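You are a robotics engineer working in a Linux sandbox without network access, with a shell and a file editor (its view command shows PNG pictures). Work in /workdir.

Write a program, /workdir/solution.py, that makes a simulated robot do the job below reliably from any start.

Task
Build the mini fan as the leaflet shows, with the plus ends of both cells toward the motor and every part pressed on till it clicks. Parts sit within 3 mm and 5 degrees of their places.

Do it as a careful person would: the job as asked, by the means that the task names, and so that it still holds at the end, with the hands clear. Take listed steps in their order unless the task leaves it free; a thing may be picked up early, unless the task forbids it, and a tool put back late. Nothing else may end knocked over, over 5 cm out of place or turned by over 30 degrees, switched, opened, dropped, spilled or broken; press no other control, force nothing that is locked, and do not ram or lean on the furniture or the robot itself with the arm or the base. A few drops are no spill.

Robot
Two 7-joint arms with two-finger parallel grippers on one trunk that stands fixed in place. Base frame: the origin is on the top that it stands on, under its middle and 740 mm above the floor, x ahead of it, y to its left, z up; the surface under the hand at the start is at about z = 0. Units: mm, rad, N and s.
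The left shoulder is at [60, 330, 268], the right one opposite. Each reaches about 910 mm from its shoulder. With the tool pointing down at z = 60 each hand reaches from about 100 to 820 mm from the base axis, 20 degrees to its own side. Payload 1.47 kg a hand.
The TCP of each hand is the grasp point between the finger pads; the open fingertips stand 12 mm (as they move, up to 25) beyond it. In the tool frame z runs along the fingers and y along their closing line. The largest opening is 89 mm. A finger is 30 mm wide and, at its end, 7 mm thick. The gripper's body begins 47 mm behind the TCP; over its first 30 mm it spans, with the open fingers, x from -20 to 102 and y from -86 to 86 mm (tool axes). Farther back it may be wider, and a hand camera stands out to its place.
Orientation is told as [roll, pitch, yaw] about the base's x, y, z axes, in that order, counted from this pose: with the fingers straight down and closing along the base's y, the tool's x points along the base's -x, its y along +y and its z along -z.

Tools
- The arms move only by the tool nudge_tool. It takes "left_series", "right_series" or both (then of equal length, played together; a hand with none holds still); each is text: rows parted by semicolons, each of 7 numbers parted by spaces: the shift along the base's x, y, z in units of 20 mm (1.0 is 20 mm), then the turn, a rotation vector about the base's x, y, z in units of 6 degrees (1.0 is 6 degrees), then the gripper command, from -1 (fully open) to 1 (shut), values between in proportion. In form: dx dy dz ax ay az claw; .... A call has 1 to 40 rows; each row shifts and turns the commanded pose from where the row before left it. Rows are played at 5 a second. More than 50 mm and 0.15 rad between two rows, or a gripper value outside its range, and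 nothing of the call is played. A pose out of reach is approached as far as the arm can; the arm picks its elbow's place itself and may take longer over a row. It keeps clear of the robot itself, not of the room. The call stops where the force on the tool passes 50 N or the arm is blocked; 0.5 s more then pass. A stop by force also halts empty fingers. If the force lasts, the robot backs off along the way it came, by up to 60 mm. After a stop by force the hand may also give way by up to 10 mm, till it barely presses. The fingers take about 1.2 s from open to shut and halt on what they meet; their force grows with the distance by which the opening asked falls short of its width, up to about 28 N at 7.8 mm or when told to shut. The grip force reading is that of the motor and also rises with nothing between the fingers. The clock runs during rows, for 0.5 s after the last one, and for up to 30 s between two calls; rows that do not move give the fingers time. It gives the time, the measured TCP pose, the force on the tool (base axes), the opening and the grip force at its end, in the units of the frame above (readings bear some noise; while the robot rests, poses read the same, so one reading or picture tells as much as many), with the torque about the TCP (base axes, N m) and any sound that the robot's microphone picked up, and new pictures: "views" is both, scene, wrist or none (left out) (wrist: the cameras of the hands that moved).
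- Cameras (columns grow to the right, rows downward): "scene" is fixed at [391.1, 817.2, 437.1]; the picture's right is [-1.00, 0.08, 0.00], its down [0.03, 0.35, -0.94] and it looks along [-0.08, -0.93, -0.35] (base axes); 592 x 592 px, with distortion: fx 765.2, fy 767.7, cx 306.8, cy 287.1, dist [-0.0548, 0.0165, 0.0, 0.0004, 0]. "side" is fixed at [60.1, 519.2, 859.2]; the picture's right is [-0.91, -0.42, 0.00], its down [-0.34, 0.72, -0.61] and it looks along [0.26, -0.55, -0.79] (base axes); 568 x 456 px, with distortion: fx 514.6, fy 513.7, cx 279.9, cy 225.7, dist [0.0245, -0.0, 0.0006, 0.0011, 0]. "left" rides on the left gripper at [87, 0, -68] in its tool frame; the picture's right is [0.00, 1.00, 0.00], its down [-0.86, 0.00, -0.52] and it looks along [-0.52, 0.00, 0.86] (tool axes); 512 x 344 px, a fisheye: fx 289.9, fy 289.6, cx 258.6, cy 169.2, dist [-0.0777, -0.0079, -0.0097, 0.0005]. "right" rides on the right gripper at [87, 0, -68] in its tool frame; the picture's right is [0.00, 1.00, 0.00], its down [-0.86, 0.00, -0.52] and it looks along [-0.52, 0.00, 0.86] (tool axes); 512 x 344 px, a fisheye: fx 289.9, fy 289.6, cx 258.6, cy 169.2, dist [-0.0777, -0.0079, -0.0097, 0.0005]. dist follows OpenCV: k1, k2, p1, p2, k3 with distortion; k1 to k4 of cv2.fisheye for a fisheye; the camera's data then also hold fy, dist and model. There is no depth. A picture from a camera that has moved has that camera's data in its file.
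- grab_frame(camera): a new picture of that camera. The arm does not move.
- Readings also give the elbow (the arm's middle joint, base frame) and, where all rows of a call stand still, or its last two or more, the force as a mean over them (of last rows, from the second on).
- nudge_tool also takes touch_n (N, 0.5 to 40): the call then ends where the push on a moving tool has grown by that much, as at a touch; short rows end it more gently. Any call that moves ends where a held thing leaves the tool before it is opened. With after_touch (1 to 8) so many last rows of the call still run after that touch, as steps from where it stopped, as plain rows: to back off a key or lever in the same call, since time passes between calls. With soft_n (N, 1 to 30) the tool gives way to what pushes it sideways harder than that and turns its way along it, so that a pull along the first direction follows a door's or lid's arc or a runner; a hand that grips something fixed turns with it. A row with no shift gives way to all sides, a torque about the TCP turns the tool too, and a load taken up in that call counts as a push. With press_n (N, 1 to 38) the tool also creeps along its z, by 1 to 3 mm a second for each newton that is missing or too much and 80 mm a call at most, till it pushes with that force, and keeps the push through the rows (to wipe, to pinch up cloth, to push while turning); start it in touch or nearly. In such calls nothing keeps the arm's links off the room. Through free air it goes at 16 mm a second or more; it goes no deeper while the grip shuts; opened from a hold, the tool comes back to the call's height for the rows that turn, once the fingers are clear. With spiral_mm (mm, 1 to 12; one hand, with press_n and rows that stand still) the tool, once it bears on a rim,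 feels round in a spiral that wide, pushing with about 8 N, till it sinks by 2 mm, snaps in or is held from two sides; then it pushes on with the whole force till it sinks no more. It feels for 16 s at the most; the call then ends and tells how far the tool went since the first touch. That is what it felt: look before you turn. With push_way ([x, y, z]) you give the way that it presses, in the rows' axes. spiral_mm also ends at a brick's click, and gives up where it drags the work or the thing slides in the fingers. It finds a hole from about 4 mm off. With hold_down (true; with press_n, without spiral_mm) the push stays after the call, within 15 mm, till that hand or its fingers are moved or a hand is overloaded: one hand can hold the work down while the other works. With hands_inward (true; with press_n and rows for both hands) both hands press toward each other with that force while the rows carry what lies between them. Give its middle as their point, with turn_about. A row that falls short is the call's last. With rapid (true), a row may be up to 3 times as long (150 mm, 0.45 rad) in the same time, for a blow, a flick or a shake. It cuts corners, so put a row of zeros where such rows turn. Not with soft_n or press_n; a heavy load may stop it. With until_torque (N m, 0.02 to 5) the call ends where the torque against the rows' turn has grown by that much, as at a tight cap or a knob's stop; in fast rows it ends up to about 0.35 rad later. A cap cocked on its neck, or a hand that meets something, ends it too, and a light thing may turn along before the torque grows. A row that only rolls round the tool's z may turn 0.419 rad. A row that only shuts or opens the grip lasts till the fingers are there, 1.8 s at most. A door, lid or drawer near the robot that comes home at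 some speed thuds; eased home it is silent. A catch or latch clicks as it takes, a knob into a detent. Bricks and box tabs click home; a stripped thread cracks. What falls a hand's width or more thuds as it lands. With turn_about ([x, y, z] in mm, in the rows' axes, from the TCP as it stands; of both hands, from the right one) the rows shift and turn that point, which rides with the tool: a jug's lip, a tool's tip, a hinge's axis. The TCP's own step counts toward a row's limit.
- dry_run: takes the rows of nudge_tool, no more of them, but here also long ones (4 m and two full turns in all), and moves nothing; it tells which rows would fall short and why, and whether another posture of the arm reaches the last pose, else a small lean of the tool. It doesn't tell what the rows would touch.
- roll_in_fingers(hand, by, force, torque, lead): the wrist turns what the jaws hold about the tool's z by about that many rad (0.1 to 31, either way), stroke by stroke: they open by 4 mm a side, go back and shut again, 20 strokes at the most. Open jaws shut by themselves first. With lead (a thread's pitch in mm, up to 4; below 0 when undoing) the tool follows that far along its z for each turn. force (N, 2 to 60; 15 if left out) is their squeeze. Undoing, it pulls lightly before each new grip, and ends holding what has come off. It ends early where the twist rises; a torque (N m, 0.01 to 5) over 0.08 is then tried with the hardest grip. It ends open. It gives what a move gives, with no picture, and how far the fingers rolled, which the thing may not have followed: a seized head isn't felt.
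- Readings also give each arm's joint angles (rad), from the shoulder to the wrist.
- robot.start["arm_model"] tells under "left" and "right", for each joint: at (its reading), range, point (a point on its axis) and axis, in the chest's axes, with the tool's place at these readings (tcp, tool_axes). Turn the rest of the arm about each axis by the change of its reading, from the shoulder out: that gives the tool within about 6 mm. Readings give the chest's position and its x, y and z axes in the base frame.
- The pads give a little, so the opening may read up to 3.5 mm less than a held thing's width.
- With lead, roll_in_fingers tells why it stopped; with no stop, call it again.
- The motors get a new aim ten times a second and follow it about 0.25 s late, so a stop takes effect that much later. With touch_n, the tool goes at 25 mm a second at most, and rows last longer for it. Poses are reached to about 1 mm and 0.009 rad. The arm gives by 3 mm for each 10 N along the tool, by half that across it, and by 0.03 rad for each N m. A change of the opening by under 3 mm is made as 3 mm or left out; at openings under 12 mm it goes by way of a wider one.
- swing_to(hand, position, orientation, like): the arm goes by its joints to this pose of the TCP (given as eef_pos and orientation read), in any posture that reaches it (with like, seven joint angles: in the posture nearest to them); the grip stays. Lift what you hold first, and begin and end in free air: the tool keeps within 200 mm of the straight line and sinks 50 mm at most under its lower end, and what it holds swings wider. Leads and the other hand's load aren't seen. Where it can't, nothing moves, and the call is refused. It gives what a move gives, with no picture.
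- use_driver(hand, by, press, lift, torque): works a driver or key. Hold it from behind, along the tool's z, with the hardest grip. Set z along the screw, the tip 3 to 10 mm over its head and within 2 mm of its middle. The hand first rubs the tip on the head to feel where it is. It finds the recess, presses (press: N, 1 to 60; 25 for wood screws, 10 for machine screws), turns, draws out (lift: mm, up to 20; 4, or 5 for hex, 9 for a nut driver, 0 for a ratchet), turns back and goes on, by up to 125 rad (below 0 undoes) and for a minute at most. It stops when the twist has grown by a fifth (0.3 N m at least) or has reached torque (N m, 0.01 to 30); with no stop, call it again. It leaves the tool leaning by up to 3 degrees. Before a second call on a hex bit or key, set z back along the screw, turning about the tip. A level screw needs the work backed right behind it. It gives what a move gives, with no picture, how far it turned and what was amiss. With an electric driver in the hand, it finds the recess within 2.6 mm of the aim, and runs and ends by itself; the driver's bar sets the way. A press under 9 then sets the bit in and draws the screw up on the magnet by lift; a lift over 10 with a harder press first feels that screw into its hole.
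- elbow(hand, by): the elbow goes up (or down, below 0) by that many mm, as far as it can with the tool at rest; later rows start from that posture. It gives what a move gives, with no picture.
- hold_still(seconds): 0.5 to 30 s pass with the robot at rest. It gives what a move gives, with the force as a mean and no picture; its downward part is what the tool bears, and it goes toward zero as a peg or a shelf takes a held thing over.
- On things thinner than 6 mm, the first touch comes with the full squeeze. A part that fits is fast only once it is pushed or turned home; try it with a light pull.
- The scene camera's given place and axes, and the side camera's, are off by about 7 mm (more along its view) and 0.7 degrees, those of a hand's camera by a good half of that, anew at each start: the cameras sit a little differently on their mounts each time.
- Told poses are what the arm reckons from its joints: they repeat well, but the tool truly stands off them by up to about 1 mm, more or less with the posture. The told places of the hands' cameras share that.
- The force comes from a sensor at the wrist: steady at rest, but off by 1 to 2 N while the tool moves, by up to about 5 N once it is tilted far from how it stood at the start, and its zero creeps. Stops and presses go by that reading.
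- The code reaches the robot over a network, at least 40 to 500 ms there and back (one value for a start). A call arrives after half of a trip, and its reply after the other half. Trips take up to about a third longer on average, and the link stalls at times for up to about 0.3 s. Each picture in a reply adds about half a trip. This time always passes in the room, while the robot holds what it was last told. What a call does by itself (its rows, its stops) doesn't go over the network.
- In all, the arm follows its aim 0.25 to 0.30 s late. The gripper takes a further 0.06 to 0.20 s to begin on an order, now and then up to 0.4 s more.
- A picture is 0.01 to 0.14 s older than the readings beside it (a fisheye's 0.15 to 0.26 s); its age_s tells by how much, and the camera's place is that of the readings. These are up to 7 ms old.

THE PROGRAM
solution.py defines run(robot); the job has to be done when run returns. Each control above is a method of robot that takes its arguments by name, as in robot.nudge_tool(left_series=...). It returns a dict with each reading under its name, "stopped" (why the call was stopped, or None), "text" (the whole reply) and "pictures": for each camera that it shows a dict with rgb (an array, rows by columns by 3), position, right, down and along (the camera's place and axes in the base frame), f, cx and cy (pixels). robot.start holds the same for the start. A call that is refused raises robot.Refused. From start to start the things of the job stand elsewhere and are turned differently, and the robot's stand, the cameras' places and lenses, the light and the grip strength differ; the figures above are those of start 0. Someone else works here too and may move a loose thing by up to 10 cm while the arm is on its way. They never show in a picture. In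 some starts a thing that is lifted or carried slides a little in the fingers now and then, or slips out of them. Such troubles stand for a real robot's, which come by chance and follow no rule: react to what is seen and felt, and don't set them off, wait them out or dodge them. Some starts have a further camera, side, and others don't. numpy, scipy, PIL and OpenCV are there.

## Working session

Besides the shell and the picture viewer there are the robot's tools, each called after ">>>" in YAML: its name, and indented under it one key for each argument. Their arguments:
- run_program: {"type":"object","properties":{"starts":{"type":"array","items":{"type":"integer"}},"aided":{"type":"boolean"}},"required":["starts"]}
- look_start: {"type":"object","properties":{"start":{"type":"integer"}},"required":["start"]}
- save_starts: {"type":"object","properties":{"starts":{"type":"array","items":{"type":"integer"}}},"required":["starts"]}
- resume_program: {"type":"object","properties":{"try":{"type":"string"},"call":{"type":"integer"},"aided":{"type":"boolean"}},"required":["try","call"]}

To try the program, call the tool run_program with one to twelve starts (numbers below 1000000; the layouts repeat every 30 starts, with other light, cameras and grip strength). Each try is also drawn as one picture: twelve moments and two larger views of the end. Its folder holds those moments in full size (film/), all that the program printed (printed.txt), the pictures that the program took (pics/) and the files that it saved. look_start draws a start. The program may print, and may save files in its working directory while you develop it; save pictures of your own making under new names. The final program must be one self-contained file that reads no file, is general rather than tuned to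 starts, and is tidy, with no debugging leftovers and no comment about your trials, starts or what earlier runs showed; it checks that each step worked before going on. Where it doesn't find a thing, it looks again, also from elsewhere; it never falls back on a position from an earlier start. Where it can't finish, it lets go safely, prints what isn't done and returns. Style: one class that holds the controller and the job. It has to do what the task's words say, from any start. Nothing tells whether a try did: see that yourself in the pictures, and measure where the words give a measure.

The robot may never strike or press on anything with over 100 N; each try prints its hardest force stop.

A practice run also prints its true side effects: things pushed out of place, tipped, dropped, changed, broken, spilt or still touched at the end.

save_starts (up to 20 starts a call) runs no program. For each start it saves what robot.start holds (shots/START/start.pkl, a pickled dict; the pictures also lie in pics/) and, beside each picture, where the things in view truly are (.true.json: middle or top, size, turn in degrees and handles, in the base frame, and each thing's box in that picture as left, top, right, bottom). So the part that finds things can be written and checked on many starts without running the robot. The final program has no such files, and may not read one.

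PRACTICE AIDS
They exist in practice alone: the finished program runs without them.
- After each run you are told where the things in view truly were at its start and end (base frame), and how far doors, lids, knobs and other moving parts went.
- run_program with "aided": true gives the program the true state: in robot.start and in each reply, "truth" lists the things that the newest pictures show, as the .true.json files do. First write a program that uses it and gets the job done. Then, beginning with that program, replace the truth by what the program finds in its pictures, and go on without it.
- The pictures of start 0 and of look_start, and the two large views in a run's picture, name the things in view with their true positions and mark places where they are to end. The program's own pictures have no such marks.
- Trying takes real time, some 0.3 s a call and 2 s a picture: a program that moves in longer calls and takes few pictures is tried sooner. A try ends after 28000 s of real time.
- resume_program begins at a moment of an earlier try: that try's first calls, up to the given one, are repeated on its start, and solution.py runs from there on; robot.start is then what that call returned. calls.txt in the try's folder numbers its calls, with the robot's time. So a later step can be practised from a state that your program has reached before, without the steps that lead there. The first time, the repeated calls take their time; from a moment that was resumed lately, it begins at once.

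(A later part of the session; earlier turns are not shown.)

View /workdir/m1.png

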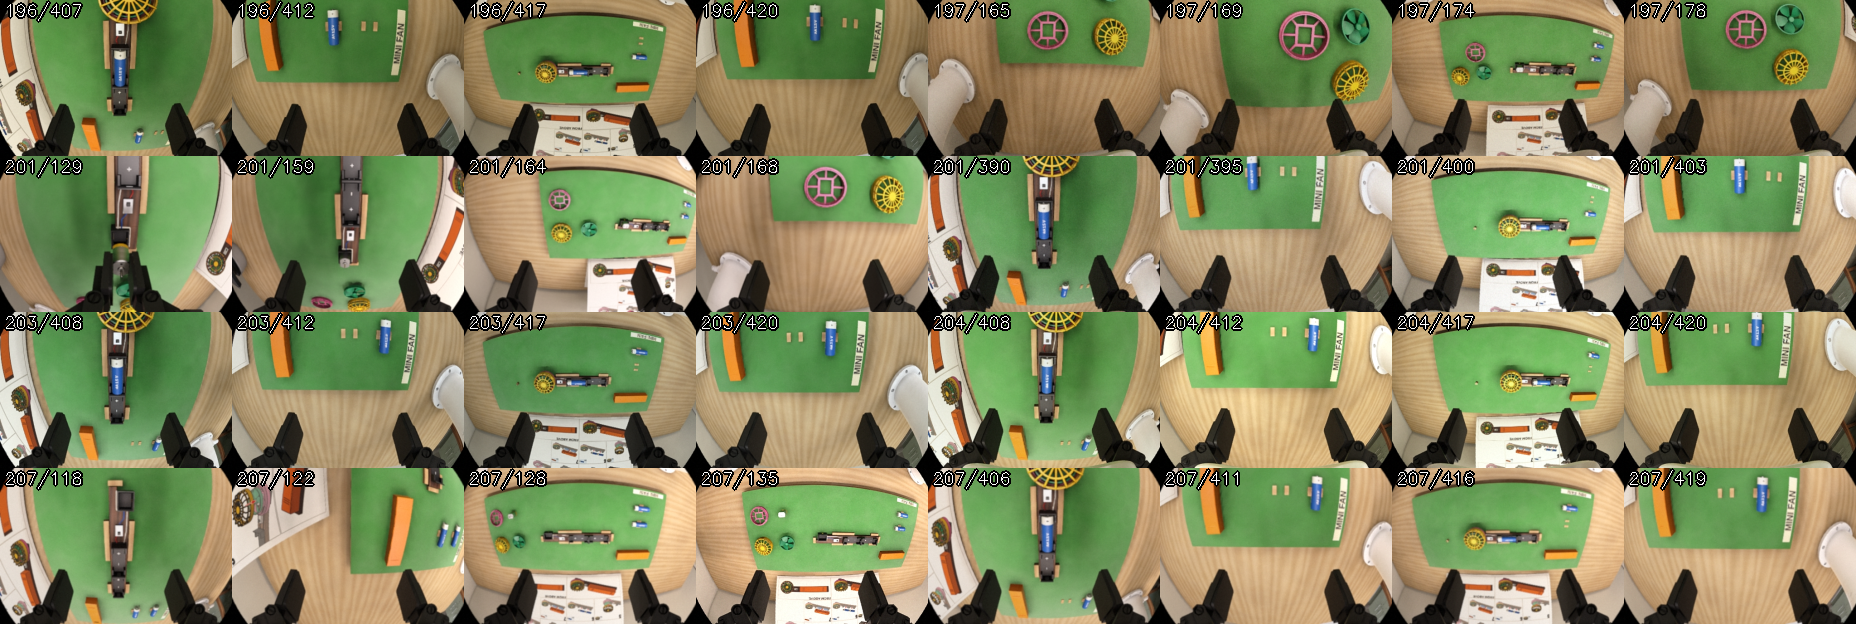

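```bash
cd /workdir && for d in runs/071_start*; do echo "== $d"; cat $d/printed.txt; done; ls runs/071_start207 runs/071_start207/film
```

```text
== runs/071_start196
The fan is built: all seven parts have clicked.
== runs/071_start197
The fan is built: all seven parts have clicked.
== runs/071_start198
The fan is built: all seven parts have clicked.
== runs/071_start199
The fan is built: all seven parts have clicked.
== runs/071_start200
The fan is built: all seven parts have clicked.
== runs/071_start201
The fan is built: all seven parts have clicked.
== runs/071_start202
The fan is built: all seven parts have clicked.
== runs/071_start203
The fan is built: all seven parts have clicked.
== runs/071_start204
The fan is built: all seven parts have clicked.
== runs/071_start205
The fan is built: all seven parts have clicked.
== runs/071_start206
The fan is built: all seven parts have clicked.
== runs/071_start207
The fan is built: all seven parts have clicked.
runs/071_start207:
calls.txt
film
film.png
pics
printed.txt
solution.py

runs/071_start207/film:
00_0s.png
01_23s.png
02_48s.png
03_83s.png
04_109s.png
05_138s.png
06_172s.png
07_214s.png
08_266s.png
09_367s.png
10_452s.png
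11_542s.png
```

```bash
cd /workdir && for s in 196:405:424 203:406:424 204:406:424 201:388:406 207:404:422 197:162:182 201:150:172 207:115:138; do IFS=: read a b c <<< "$s"; echo "=== $a"; awk -v b=$b -v c=$c '{n=$1+0} n>=b && n<=c' runs/071_start$a/calls.txt | cut -c1-190; done
```

```text
=== 196
405 525.9 s nudge_tool
406 526.9 s nudge_tool
407 527.9 s nudge_tool
408 528.8 s nudge_tool
409 530.2 s nudge_tool
410 532.0 s nudge_tool
411 533.5 s nudge_tool
412 534.9 s nudge_tool
413 536.9 s nudge_tool
414 538.3 s nudge_tool
415 539.5 s hold_still
416 539.8 s grab_frame
417 541.6 s nudge_tool
418 543.4 s swing_to
419 544.6 s hold_still
420 544.9 s grab_frame
421 546.7 s nudge_tool
422 547.9 s hold_still
423 548.2 s grab_frame
424 548.8 s dry_run
=== 203
406 478.3 s nudge_tool
407 479.2 s nudge_tool
408 480.1 s nudge_tool
409 481.8 s nudge_tool
410 483.5 s nudge_tool
411 485.2 s nudge_tool
412 486.5 s nudge_tool
413 487.8 s nudge_tool
414 489.7 s nudge_tool
415 491.0 s nudge_tool
416 492.2 s hold_still
417 492.4 s grab_frame
418 494.6 s nudge_tool
419 495.9 s nudge_tool
420 497.9 s nudge_tool
421 498.8 s nudge_tool
422 499.7 s nudge_tool
423 500.6 s nudge_tool
424 501.5 s nudge_tool
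=== 204
406 581.2 s nudge_tool
407 582.4 s nudge_tool
408 583.5 s nudge_tool
409 584.9 s nudge_tool
410 586.8 s nudge_tool
411 588.5 s nudge_tool
412 590.1 s nudge_tool
413 592.0 s nudge_tool
414 593.5 s nudge_tool
415 594.9 s hold_still
416 595.3 s grab_frame
417 597.8 s nudge_tool
418 599.4 s nudge_tool
419 601.6 s nudge_tool
420 602.7 s nudge_tool
421 603.8 s nudge_tool
422 604.9 s nudge_tool
423 606.7 s nudge_tool
424 607.9 s nudge_tool
=== 201
388 502.3 s nudge_tool
389 503.3 s nudge_tool
390 504.3 s nudge_tool
391 505.3 s nudge_tool
392 506.3 s nudge_tool
393 507.3 s nudge_tool
394 508.7 s nudge_tool
395 510.5 s nudge_tool
396 512.1 s nudge_tool
397 513.5 s nudge_tool
398 515.3 s nudge_tool
399 516.7 s nudge_tool
400 518.0 s hold_still
401 518.3 s grab_frame
402 520.7 s nudge_tool
403 522.0 s nudge_tool
404 524.2 s nudge_tool
405 525.2 s nudge_tool
406 526.2 s nudge_tool
=== 207
404 467.7 s nudge_tool
405 468.6 s nudge_tool
406 469.4 s nudge_tool
407 470.2 s nudge_tool
408 471.1 s nudge_tool
409 471.9 s nudge_tool
410 473.2 s nudge_tool
411 474.8 s nudge_tool
412 476.3 s nudge_tool
413 477.6 s nudge_tool
414 479.4 s nudge_tool
415 480.6 s nudge_tool
416 481.7 s hold_still
417 481.8 s grab_frame
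418 483.4 s nudge_tool
419 485.7 s swing_to
420 487.0 s hold_still
421 487.1 s grab_frame
422 488.8 s nudge_tool
=== 197
162 198.6 s grab_frame
163 200.5 s nudge_tool
164 202.8 s nudge_tool
165 203.9 s hold_still
166 204.0 s grab_frame
167 205.8 s nudge_tool
168 206.7 s nudge_tool
169 207.6 s nudge_tool
170 208.5 s nudge_tool
171 209.3 s nudge_tool
172 210.2 s nudge_tool
173 211.1 s nudge_tool
174 211.9 s nudge_tool
175 212.8 s nudge_tool
176 213.9 s hold_still
177 214.1 s grab_frame
178 215.0 s nudge_tool
179 215.9 s nudge_tool
180 216.8 s nudge_tool
181 217.6 s nudge_tool
182 218.5 s nudge_tool
=== 201
150 209.0 s hold_still
151 209.3 s grab_frame
152 211.4 s nudge_tool
153 214.2 s nudge_tool
154 215.5 s hold_still
155 215.8 s grab_frame
156 217.7 s nudge_tool
157 218.7 s nudge_tool
158 219.7 s nudge_tool
159 220.7 s nudge_tool
160 221.6 s nudge_tool
161 222.7 s nudge_tool
162 223.7 s nudge_tool
163 224.6 s nudge_tool
164 225.6 s nudge_tool
165 226.9 s hold_still
166 227.2 s grab_frame
167 228.3 s nudge_tool
168 229.3 s nudge_tool
169 230.3 s nudge_tool
170 231.2 s nudge_tool
171 232.2 s nudge_tool
172 233.2 s nudge_tool
=== 207
115 155.4 s nudge_tool
116 156.6 s hold_still
117 156.8 s grab_frame
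118 158.3 s nudge_tool
119 160.3 s swing_to
120 161.4 s hold_still
121 161.5 s grab_frame
122 163.3 s nudge_tool
123 164.4 s hold_still
124 164.5 s grab_frame
125 165.0 s dry_run
126 166.2 s nudge_tool
127 169.1 s nudge_tool
128 169.9 s nudge_tool
129 170.8 s nudge_tool
130 171.9 s hold_still
131 172.0 s grab_frame
132 173.5 s nudge_tool
133 174.6 s hold_still
134 174.7 s grab_frame
135 176.4 s nudge_tool
136 178.7 s nudge_tool
137 179.8 s hold_still
138 179.9 s grab_frame
```

View /workdir/runs/071_start207/film.png

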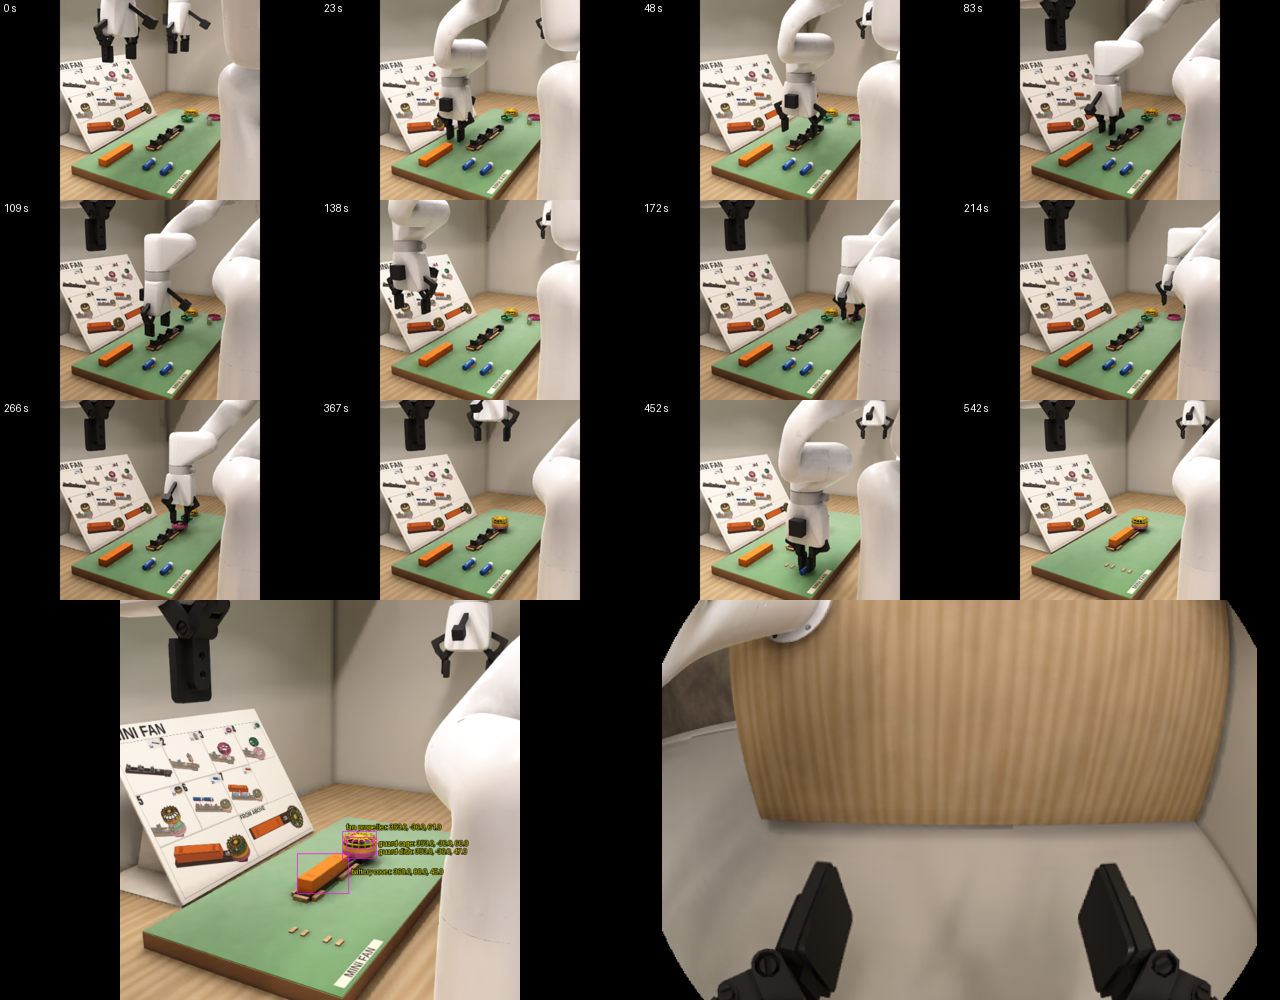

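```bash
cd /workdir && grep -n "def " solution.py | head -120
```

```text
21:def frame(position=(0, 0, 0), turn=(0, 0, 0)):
27:def spin(angle):
31:def placed(pose, points):
35:def wrap(angle):
39:def heading(pose):
44:def tilt(pose):
48:def shortest_turn(start, end):
54:def rings(*levels, flats=99):
61:def corners(x, y, *heights):
65:def grid(xs, ys, z):
69:def kind_of_part(name, width, turns=(0, 180), **traits):
75:def add_fall(part, x, z, origin, second=0, **traits):
167:    def __init__(self, robot):
186:    def read(self, name):
190:    def pose(self):
193:    def call(self, control, **arguments):
203:    def clicked(self):
207:    def fingertip(opening):
211:    def bearing(self, point):
216:    def wrist(self, pose):
220:    def rows(self, start, end, step=30, turn_step=0.13):
235:    def series(self, rows):
240:    def play(self, rows, **options):
247:    def shift(self, by):
250:    def move(self, target, step=30, **options):
259:    def land(self, target):
269:    def rise(self, height, step=20):
274:    def grip(self, opening):
278:    def in_reach(self, *poses):
282:    def posture(self, pose):
291:    def swing(self, target):
306:    def stand(self, xy, height, yaw):
312:    def park(self):
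323:    def use(self, arm):
333:    def look(self):
337:    def view_of(self, picture):
353:        def sector(low, high, least):
356:        def strong(image, share):
377:    def camera(view):
380:    def project(self, view, points):
388:    def in_view(view, pixels):
392:    def sample(image, pixels):
395:    def plan(self, view, image, height):
401:    def blobs(mask):
410:    def on_map(image, points):
414:    def bare(self, views):
421:    def room(self, views):
425:    def free_spot(self, views, near, radius):
430:    def overview(self, number=0):
438:    def sight_stick(self, view):
456:    def signs(self, view, reach):
465:        def pixels(cells):
493:    def adjust(self, signs, stick_play, mount_play):
498:        def errors(change):
507:    def touch(self, xy):
525:    def feel_board(self, near):
537:    def calibrate(self):
563:    def inspect(self, part):
576:    def outline(self, view, shapes, pose):
580:        def straight(points):
602:    def edges(self, view, colour, pixels, outward, reach):
616:    def fit(self, part, views, start, spread, reaches=(7, 5, 3, 3)):
623:        def moved(by):
646:    def seat(self, part):
649:    def surface(self, xy):
653:    def far_edge(self):
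656:    def single_out(self, mask, blob, length, breadth):
669:    def sight(self, part, view):
688:    def over_stick(self, xy):
692:    def settle(self, part, views, start, floor):
709:    def match(self, part, views, blob):
722:    def hollow(self, part, view, pose):
728:    def locate(self, part, views, blob):
740:    def viewpoint(self, xy, height, ahead=0):
748:    def survey(self, part, xy):
759:    def effort(self, arm, xy):
764:    def change_to(self, arm, part):
770:    def search(self, part, arms, overviews):
782:    def find(self, part):
795:    def finger_points(self, opening):
800:    def obstacles(self, part, pose):
810:    def lean(self, xy):
816:    def grasps(self, part, pose):
844:    def holding(self):
850:    def let_go(self, back=25):
855:    def shun(self, grasp):
859:    def pick(self, part, pose):
892:    def check_hold(self):
903:    def hand_for(self, place):
913:    def carry(self, hand):
925:    def push(self, part, home, most, lowest=-2.5):
953:    def set_down(self):
963:    def turn_over(self, part):
990:    def awkward(self, hand):
994:    def twist(self, part):
1008:    def straighten(self, part):
1016:    def insert(self, part):
1043:    def press(self, part):
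1053:    def sits(self, part, pose):
1061:    def build_in(self, part):
1097:    def run(self):
1120:def run(robot):
```

```bash
cd /workdir && sed -n 748,925p solution.py; sed -n 1053,1122p solution.py; for d in runs/070_start* runs/071_start*; do echo "$d calls $(wc -l < $d/calls.txt) dry_runs $(grep -c dry_run $d/calls.txt) pics $(ls $d/pics/*.png | wc -l) $(tail -1 $d/calls.txt)"; done
```

```text
    def survey(self, part, xy):
        """Locates a part from two close views of a place."""
        self.swing(self.viewpoint(xy, 120, ahead=min(85 - part.blob[1] / 2, 55)))
        above = self.look()
        blobs = [blob for blob in self.sight(part, above) if np.linalg.norm(blob.xy - xy) < 30]
        if not blobs:
            return None
        self.move(self.viewpoint(blobs[0].xy, 75))
        self.near_views = [above, self.look()]
        return self.locate(part, self.near_views, blobs[0])

    def effort(self, arm, xy):
        """How ill an arm suits a place: by its distance, a change of hands and a dazzled camera."""
        distance = np.linalg.norm(xy - arm.shoulder)
        return distance + 80 * (arm is not self.arm) + 700 * arm.glare * (arm.glare > 0.4) + 1000 * (distance > 650)

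    def change_to(self, arm, part):
        if arm is not self.arm:
            self.use(arm)
            self.swing(self.stand(arm.stick[:2, 3], 135, arm.side * math.pi / 2))
            self.inspect(part)

    def search(self, part, arms, overviews):
        """Looks for a part from these overviews (None: the last one), and closely with the best of these arms."""
        for number in overviews:
            if number is not None:
                self.overview(number)
            for blob in self.sight(part, self.wide_view)[:1 if number is None else 3]:
                self.change_to(min(arms, key=lambda arm: self.effort(arm, blob.xy)), part)
                found = self.survey(part, blob.xy)
                if found:
                    return found
        return None

    def find(self, part):
        """How and where a part lies; where it is hard to find, each hand searches by itself."""
        found = self.search(part, self.arms, [None] * (self.attempt == 0) + [0, 0, 1, 2])
        for arm in self.arms:
            if not found:
                self.change_to(arm, part)
                found = self.search(part, [arm], range(len(OVERVIEWS)))
        if not found:
            raise RuntimeError(f"the {part.name} was not found")
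        return found

    # ------------------------------------------------------------------ taking and fitting parts

    def finger_points(self, opening):
        """The corners and sides of both fingertips, in the hand's frame."""
        return np.array([[x, side * (opening / 2 + y), -self.fingertip(opening)]
                         for x in (-15, -7, 0, 7, 15) for y in (0, 8) for side in (1, -1)])

    def obstacles(self, part, pose):
        """A map of how badly things are in the fingertips' way round a part."""
        xy, on_stick, bare = pose[:2, 3], np.linalg.inv(self.arm.stick) @ pose, self.bare(self.near_views)
        if part.free == 0 and abs(on_stick[0, 0]) > 0.9 and on_stick[2, 3] > 17:
            return self.bumps  # it lies along the holder, which leaves room for the fingers
        if self.on_map(self.board, xy):
            return self.bumps + cv2.morphologyEx(self.board & (1 - bare), cv2.MORPH_OPEN, np.ones((10, 10)))
        leaflet = np.maximum(MAP[..., 0] - xy[0] - 7, 0) * (xy[0] > self.far_edge() - 5)
        return self.bumps + 2 * cv2.dilate(bare, np.ones((3, 3))) + 0.1 * leaflet

    def lean(self, xy):
        """How far, and about which axis, a hand at a place must lean away from its column or the trunk's post."""
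        near, out = max((clear - math.dist(xy, post), tuple(xy - post))
                        for post, clear in ((self.arm.shoulder, 185), (np.zeros(2), POST_CLEARANCE)))
        return max(near, 0) / 230, np.cross(UP, [*out, 0]) / math.hypot(*out)

    def grasps(self, part, pose):
        """Ways to take a part, the best first."""
        obstacles, nominal = self.obstacles(part, pose), self.arm.side * math.pi / 2
        options = []
        for (turn, width), aside, gap, extra, axis in product(part.grips, part.asides, (20, 9, 5), (0, 0.08, 0.17),
                                                              np.eye(3)[:2]):
            opening, usual = min(width + gap, FULL_OPENING), width == part.width
            if axis[0] and not (part.free == 0 and usual) or turn % 180 and abs(aside) > 12:
                continue  # the pads would not stay on the part
            pinch = pose @ spin(math.radians(turn)) @ frame([aside, 0, part.tips + 3])
            least, outward = self.lean(pinch[:2, 3])
            gain = pinch[:3, :3] @ axis @ outward
            hand = pinch @ frame(turn=axis * math.copysign(least + extra, gain))
            hand = hand @ frame((self.fingertip(width) - 3) * UP)
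            low = placed(hand, self.finger_points(width + 4))[:, 2].min() - self.surface(pose[:2, 3])
            hand = frame(max(1 - low, 0) * UP) @ hand
            tips, lens = placed(hand, self.finger_points(opening)), placed(hand, CAMERA)[:2]
            cost = 10 * self.on_map(obstacles, tips).mean() + 4 / gap + 2 * max(1 - low, 0)
            cost += 0.6 * (aside != 0) + 0.02 * abs(aside) + 0.6 * (not usual) + 0.3 * axis[1]
            cost += 30 * extra + 20 * (least + extra) * (1 - abs(gain)) + 20 * abs(pinch[2, 1])
            cost += 0.5 * abs(wrap(heading(hand) - nominal)) + 20 * max(abs(self.wrist(hand)) - 2.7, 0)
            cost += 2 * abs(math.sin(math.radians(turn))) * (part.free is None)
            cost += np.maximum(60 - np.hypot(*tips.T[:2]), 0).mean()  # the trunk's post, and the arm's own column
            cost += 2 * max(85 - min(math.hypot(*lens), math.dist(lens, self.arm.shoulder)), 0)
            options.append(Record(cost=cost, hand=hand, opening=opening, width=width, tips=tips,
                                  plain=usual and aside == 0))
        return sorted(options, key=lambda option: option.cost)

    def holding(self):
        """Whether the part is still between the fingers."""
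        if self.held and self.read("opening") < self.held.grasp.width - 5:
            self.held = None
        return self.held is not None

    def let_go(self, back=25):
        self.held = None
        self.grip(min(self.read("opening") + 14, FULL_OPENING))
        self.move(self.pose @ frame(back * UP), step=12)

    def shun(self, grasp):
        """Marks the places of the fingertips of a grasp that failed."""
        self.bumps += 0.3 * np.any([np.abs(MAP - tip[:2]).max(2) < 3 for tip in grasp.tips], 0)

    def pick(self, part, pose):
        """Takes hold of a part and notes how it lies in the hand; False if that failed."""
        for grasp in self.grasps(part, pose)[:150]:
            above = grasp.hand @ frame(45 * UP)
            if self.in_reach(above, grasp.hand):
                break
        else:
            raise RuntimeError(f"the {part.name} is out of reach")
        self.arm.claw = 1 - 2 * grasp.opening / FULL_OPENING
        self.move(above)
        if not self.land(grasp.hand):
            self.shun(grasp)
            return False
        spread = LEVEL if tilt(pose) < 0.01 else HELD_BY_RIM
        seen, share = self.fit(part, [self.look()], pose, spread)
        if share < part.shows or np.linalg.norm(seen[:3, 3] - pose[:3, 3]) > 5:
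            self.shun(grasp)
            return False
        self.grip(0)
        view = self.look()
        if abs(self.read("opening") - grasp.width) > 4:
            self.shun(grasp)
            self.let_go()
            return False
        if part.slack is HELD_BY_FLATS and grasp.width == part.width:
            across = view.hand[:3, 1] * np.sign(view.hand[:3, 1] @ seen[:3, 1])
            seen[:3, :3] = Rotation.from_rotvec(shortest_turn(seen[:3, 1], across)).as_matrix() @ seen[:3, :3]
            spread = np.minimum(spread, (3, 3, 3, 0.004, 0.15, 0.004))
        pose, inward = self.fit(part, [view], seen, spread)[0], np.linalg.inv(view.hand)
        look = self.fit(part, [view], pose, part.slack)[0]
        self.held = Record(part=part, grasp=grasp, pose=inward @ pose, look=inward @ look)
        return True

    def check_hold(self):
        """Looks at the held part and follows it where it has slid in the fingers."""
        held, view = self.held, self.look()
        before = view.hand @ held.look
        now, share = self.fit(held.part, [view], before, held.part.slack, (24, 16, 10, 7, 5, 3, 3))
        points = held.part.shapes[0][2]
        shift = self.project(view, placed(now, points)) - self.project(view, placed(before, points))
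        if share > 0.4 and np.linalg.norm(shift, axis=1).max() > 2.2:
            look = np.linalg.inv(view.hand) @ now
            held.pose, held.look = look @ np.linalg.inv(held.look) @ held.pose, look

    def hand_for(self, place):
        """The hand's pose at which the held part is at a place; a round part turns as suits the hand."""
        part, pose = self.held.part, self.held.pose
        if part.free is not None:
            flip = pose[0, 0] < 0 if part.free == 0 else place[1, 0] * self.arm.side < 0
            plain = spin(math.pi * flip)
            turn = shortest_turn(plain[:3, part.free], pose[:3, part.free])
            pose = frame(pose[:3, 3], turn) @ plain
        return place @ np.linalg.inv(pose)

    def carry(self, hand):
        """Lifts the held part over all that is on its way and takes it above a hand pose."""
        start, end, socket = self.pose[:2, 3], hand[:2, 3], self.seat(MOTOR)[:2, 3]
        gap = np.linalg.norm(np.linspace(start, end, 50) - socket, axis=1).min() - self.held.part.blob[1] / 2
        clear = 9 + (min(STICK.head, 34 + 3 * len(self.done)) if gap < 45 and self.done else STICK.height)
        body = placed(self.held.pose, np.vstack([points for _, _, points in self.held.part.shapes]))
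        body = np.vstack([body, self.finger_points(self.held.grasp.width)])
        height = clear - min((body @ pose[2, :3]).min() for pose in (self.pose, hand))
        above = hand.copy()
        above[2, 3] = max(self.arm.floor + height, self.pose[2, 3])
        return self.rise(height, step=15) and self.holding() and self.move(above, step=25) and self.holding()

    def push(self, part, home, most, lowest=-2.5):
    def sits(self, part, pose):
        """Whether a part is in its seat: home if it has clicked, else ready to be pressed."""
        off = np.linalg.inv(self.seat(part)) @ pose
        axis, slant = (0, 0.4) if part.free == 0 else (2, 0.14)  # a cell aslant in its seat may be wedged there
        above, slant, twist = (3, 0.09, 0.08) if self.clicked() else (part.guided + 1, slant, 0.05)
        return (np.hypot(*off[:2, 3]) < 2.5 and -3 < off[2, 3] < above and off[axis, axis] > math.cos(slant)
                and (part.free is not None or abs(off[1, 0]) < twist))

    def build_in(self, part):
        """Fits one part, starting over whenever it is lost or will not go in."""
        self.sounds, self.bumps[:] = [], 0
        at_seat, presses = False, 0
        for self.attempt in count():
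            if at_seat:
                pose, share = self.fit(part, [self.inspect(part)], self.seat(part), SEATED)
                at_seat = share > 0.3 and self.sits(part, pose) and (self.clicked() or presses < 2)
            if not at_seat:
                lie, pose = self.find(part)
                at_seat = lie is part and self.sits(part, pose)
                if not at_seat and self.clicked() and np.linalg.norm((pose - self.seat(part))[:2, 3]) < 4:
                    self.askew.append(part)  # a pull on it would only lift the stick out of its cradle
                    at_seat = True
            if at_seat and self.clicked():
                self.done.append(part)
                return
            if self.attempt == MOST_ATTEMPTS:
                raise RuntimeError(f"the {part.name} did not click home")
            if at_seat and presses < 3:
                self.press(part)
                presses += 1
                continue
            at_seat, presses = False, 0
            if self.pick(lie, pose):
                if not self.held.grasp.plain:
                    self.set_down()
                elif lie is part:
                    at_seat = self.insert(part)
                else:
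                    self.turn_over(part)
            self.held = None
            self.rise(90)

    # ------------------------------------------------------------------ the job

    def run(self):
        try:
            for self.arm in self.arms:
                self.park()
            for arm in self.arms:
                self.use(arm)
                self.calibrate()
            for part in PARTS:
                self.build_in(part)
            print("The fan is built: all seven parts have clicked.")
        except (RuntimeError, self.robot.Refused) as trouble:
            print(f"Stopped: {trouble}. Not fitted:", ", ".join(part.name for part in PARTS[len(self.done):]))
        for part in self.askew:
            print(f"Not right: the {part.name} seems to have clicked on askew.")
        try:
            if self.holding():
                self.set_down()
            for self.arm in sorted(self.arms, key=lambda arm: arm is not self.arm):
                self.park()
        except (RuntimeError, self.robot.Refused) as trouble:
            print(f"The hands could not be parked: {trouble}.")


def run(robot):
    FanBuilder(robot).run()
runs/070_start184 calls 499 dry_runs 8 pics 76 499 636.0 s swing_to
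runs/070_start185 calls 468 dry_runs 8 pics 75 468 512.7 s swing_to
runs/070_start186 calls 443 dry_runs 7 pics 70 443 491.8 s swing_to
runs/070_start187 calls 506 dry_runs 9 pics 81 506 544.3 s swing_to
runs/070_start188 calls 503 dry_runs 7 pics 77 503 614.8 s swing_to
runs/070_start189 calls 490 dry_runs 7 pics 72 490 541.9 s swing_to
runs/070_start190 calls 468 dry_runs 8 pics 74 468 546.3 s swing_to
runs/070_start191 calls 516 dry_runs 9 pics 81 516 653.5 s swing_to
runs/070_start192 calls 436 dry_runs 8 pics 72 436 579.9 s swing_to
runs/070_start193 calls 482 dry_runs 8 pics 76 482 576.2 s swing_to
runs/070_start194 calls 437 dry_runs 7 pics 70 437 628.4 s swing_to
runs/070_start195 calls 492 dry_runs 7 pics 74 492 587.5 s swing_to
runs/071_start196 calls 463 dry_runs 7 pics 71 463 598.2 s swing_to
runs/071_start197 calls 494 dry_runs 7 pics 74 494 566.7 s swing_to
runs/071_start198 calls 435 dry_runs 7 pics 68 435 531.0 s swing_to
runs/071_start199 calls 450 dry_runs 7 pics 69 450 562.2 s swing_to
runs/071_start200 calls 472 dry_runs 7 pics 70 472 595.4 s swing_to
runs/071_start201 calls 484 dry_runs 7 pics 73 484 618.9 s swing_to
runs/071_start202 calls 447 dry_runs 7 pics 68 447 513.2 s swing_to
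runs/071_start203 calls 491 dry_runs 7 pics 72 491 575.8 s swing_to
runs/071_start204 calls 499 dry_runs 7 pics 73 499 707.9 s swing_to
runs/071_start205 calls 471 dry_runs 7 pics 70 471 678.1 s swing_to
runs/071_start206 calls 455 dry_runs 7 pics 70 455 511.4 s swing_to
runs/071_start207 calls 472 dry_runs 7 pics 76 472 542.0 s swing_to
```

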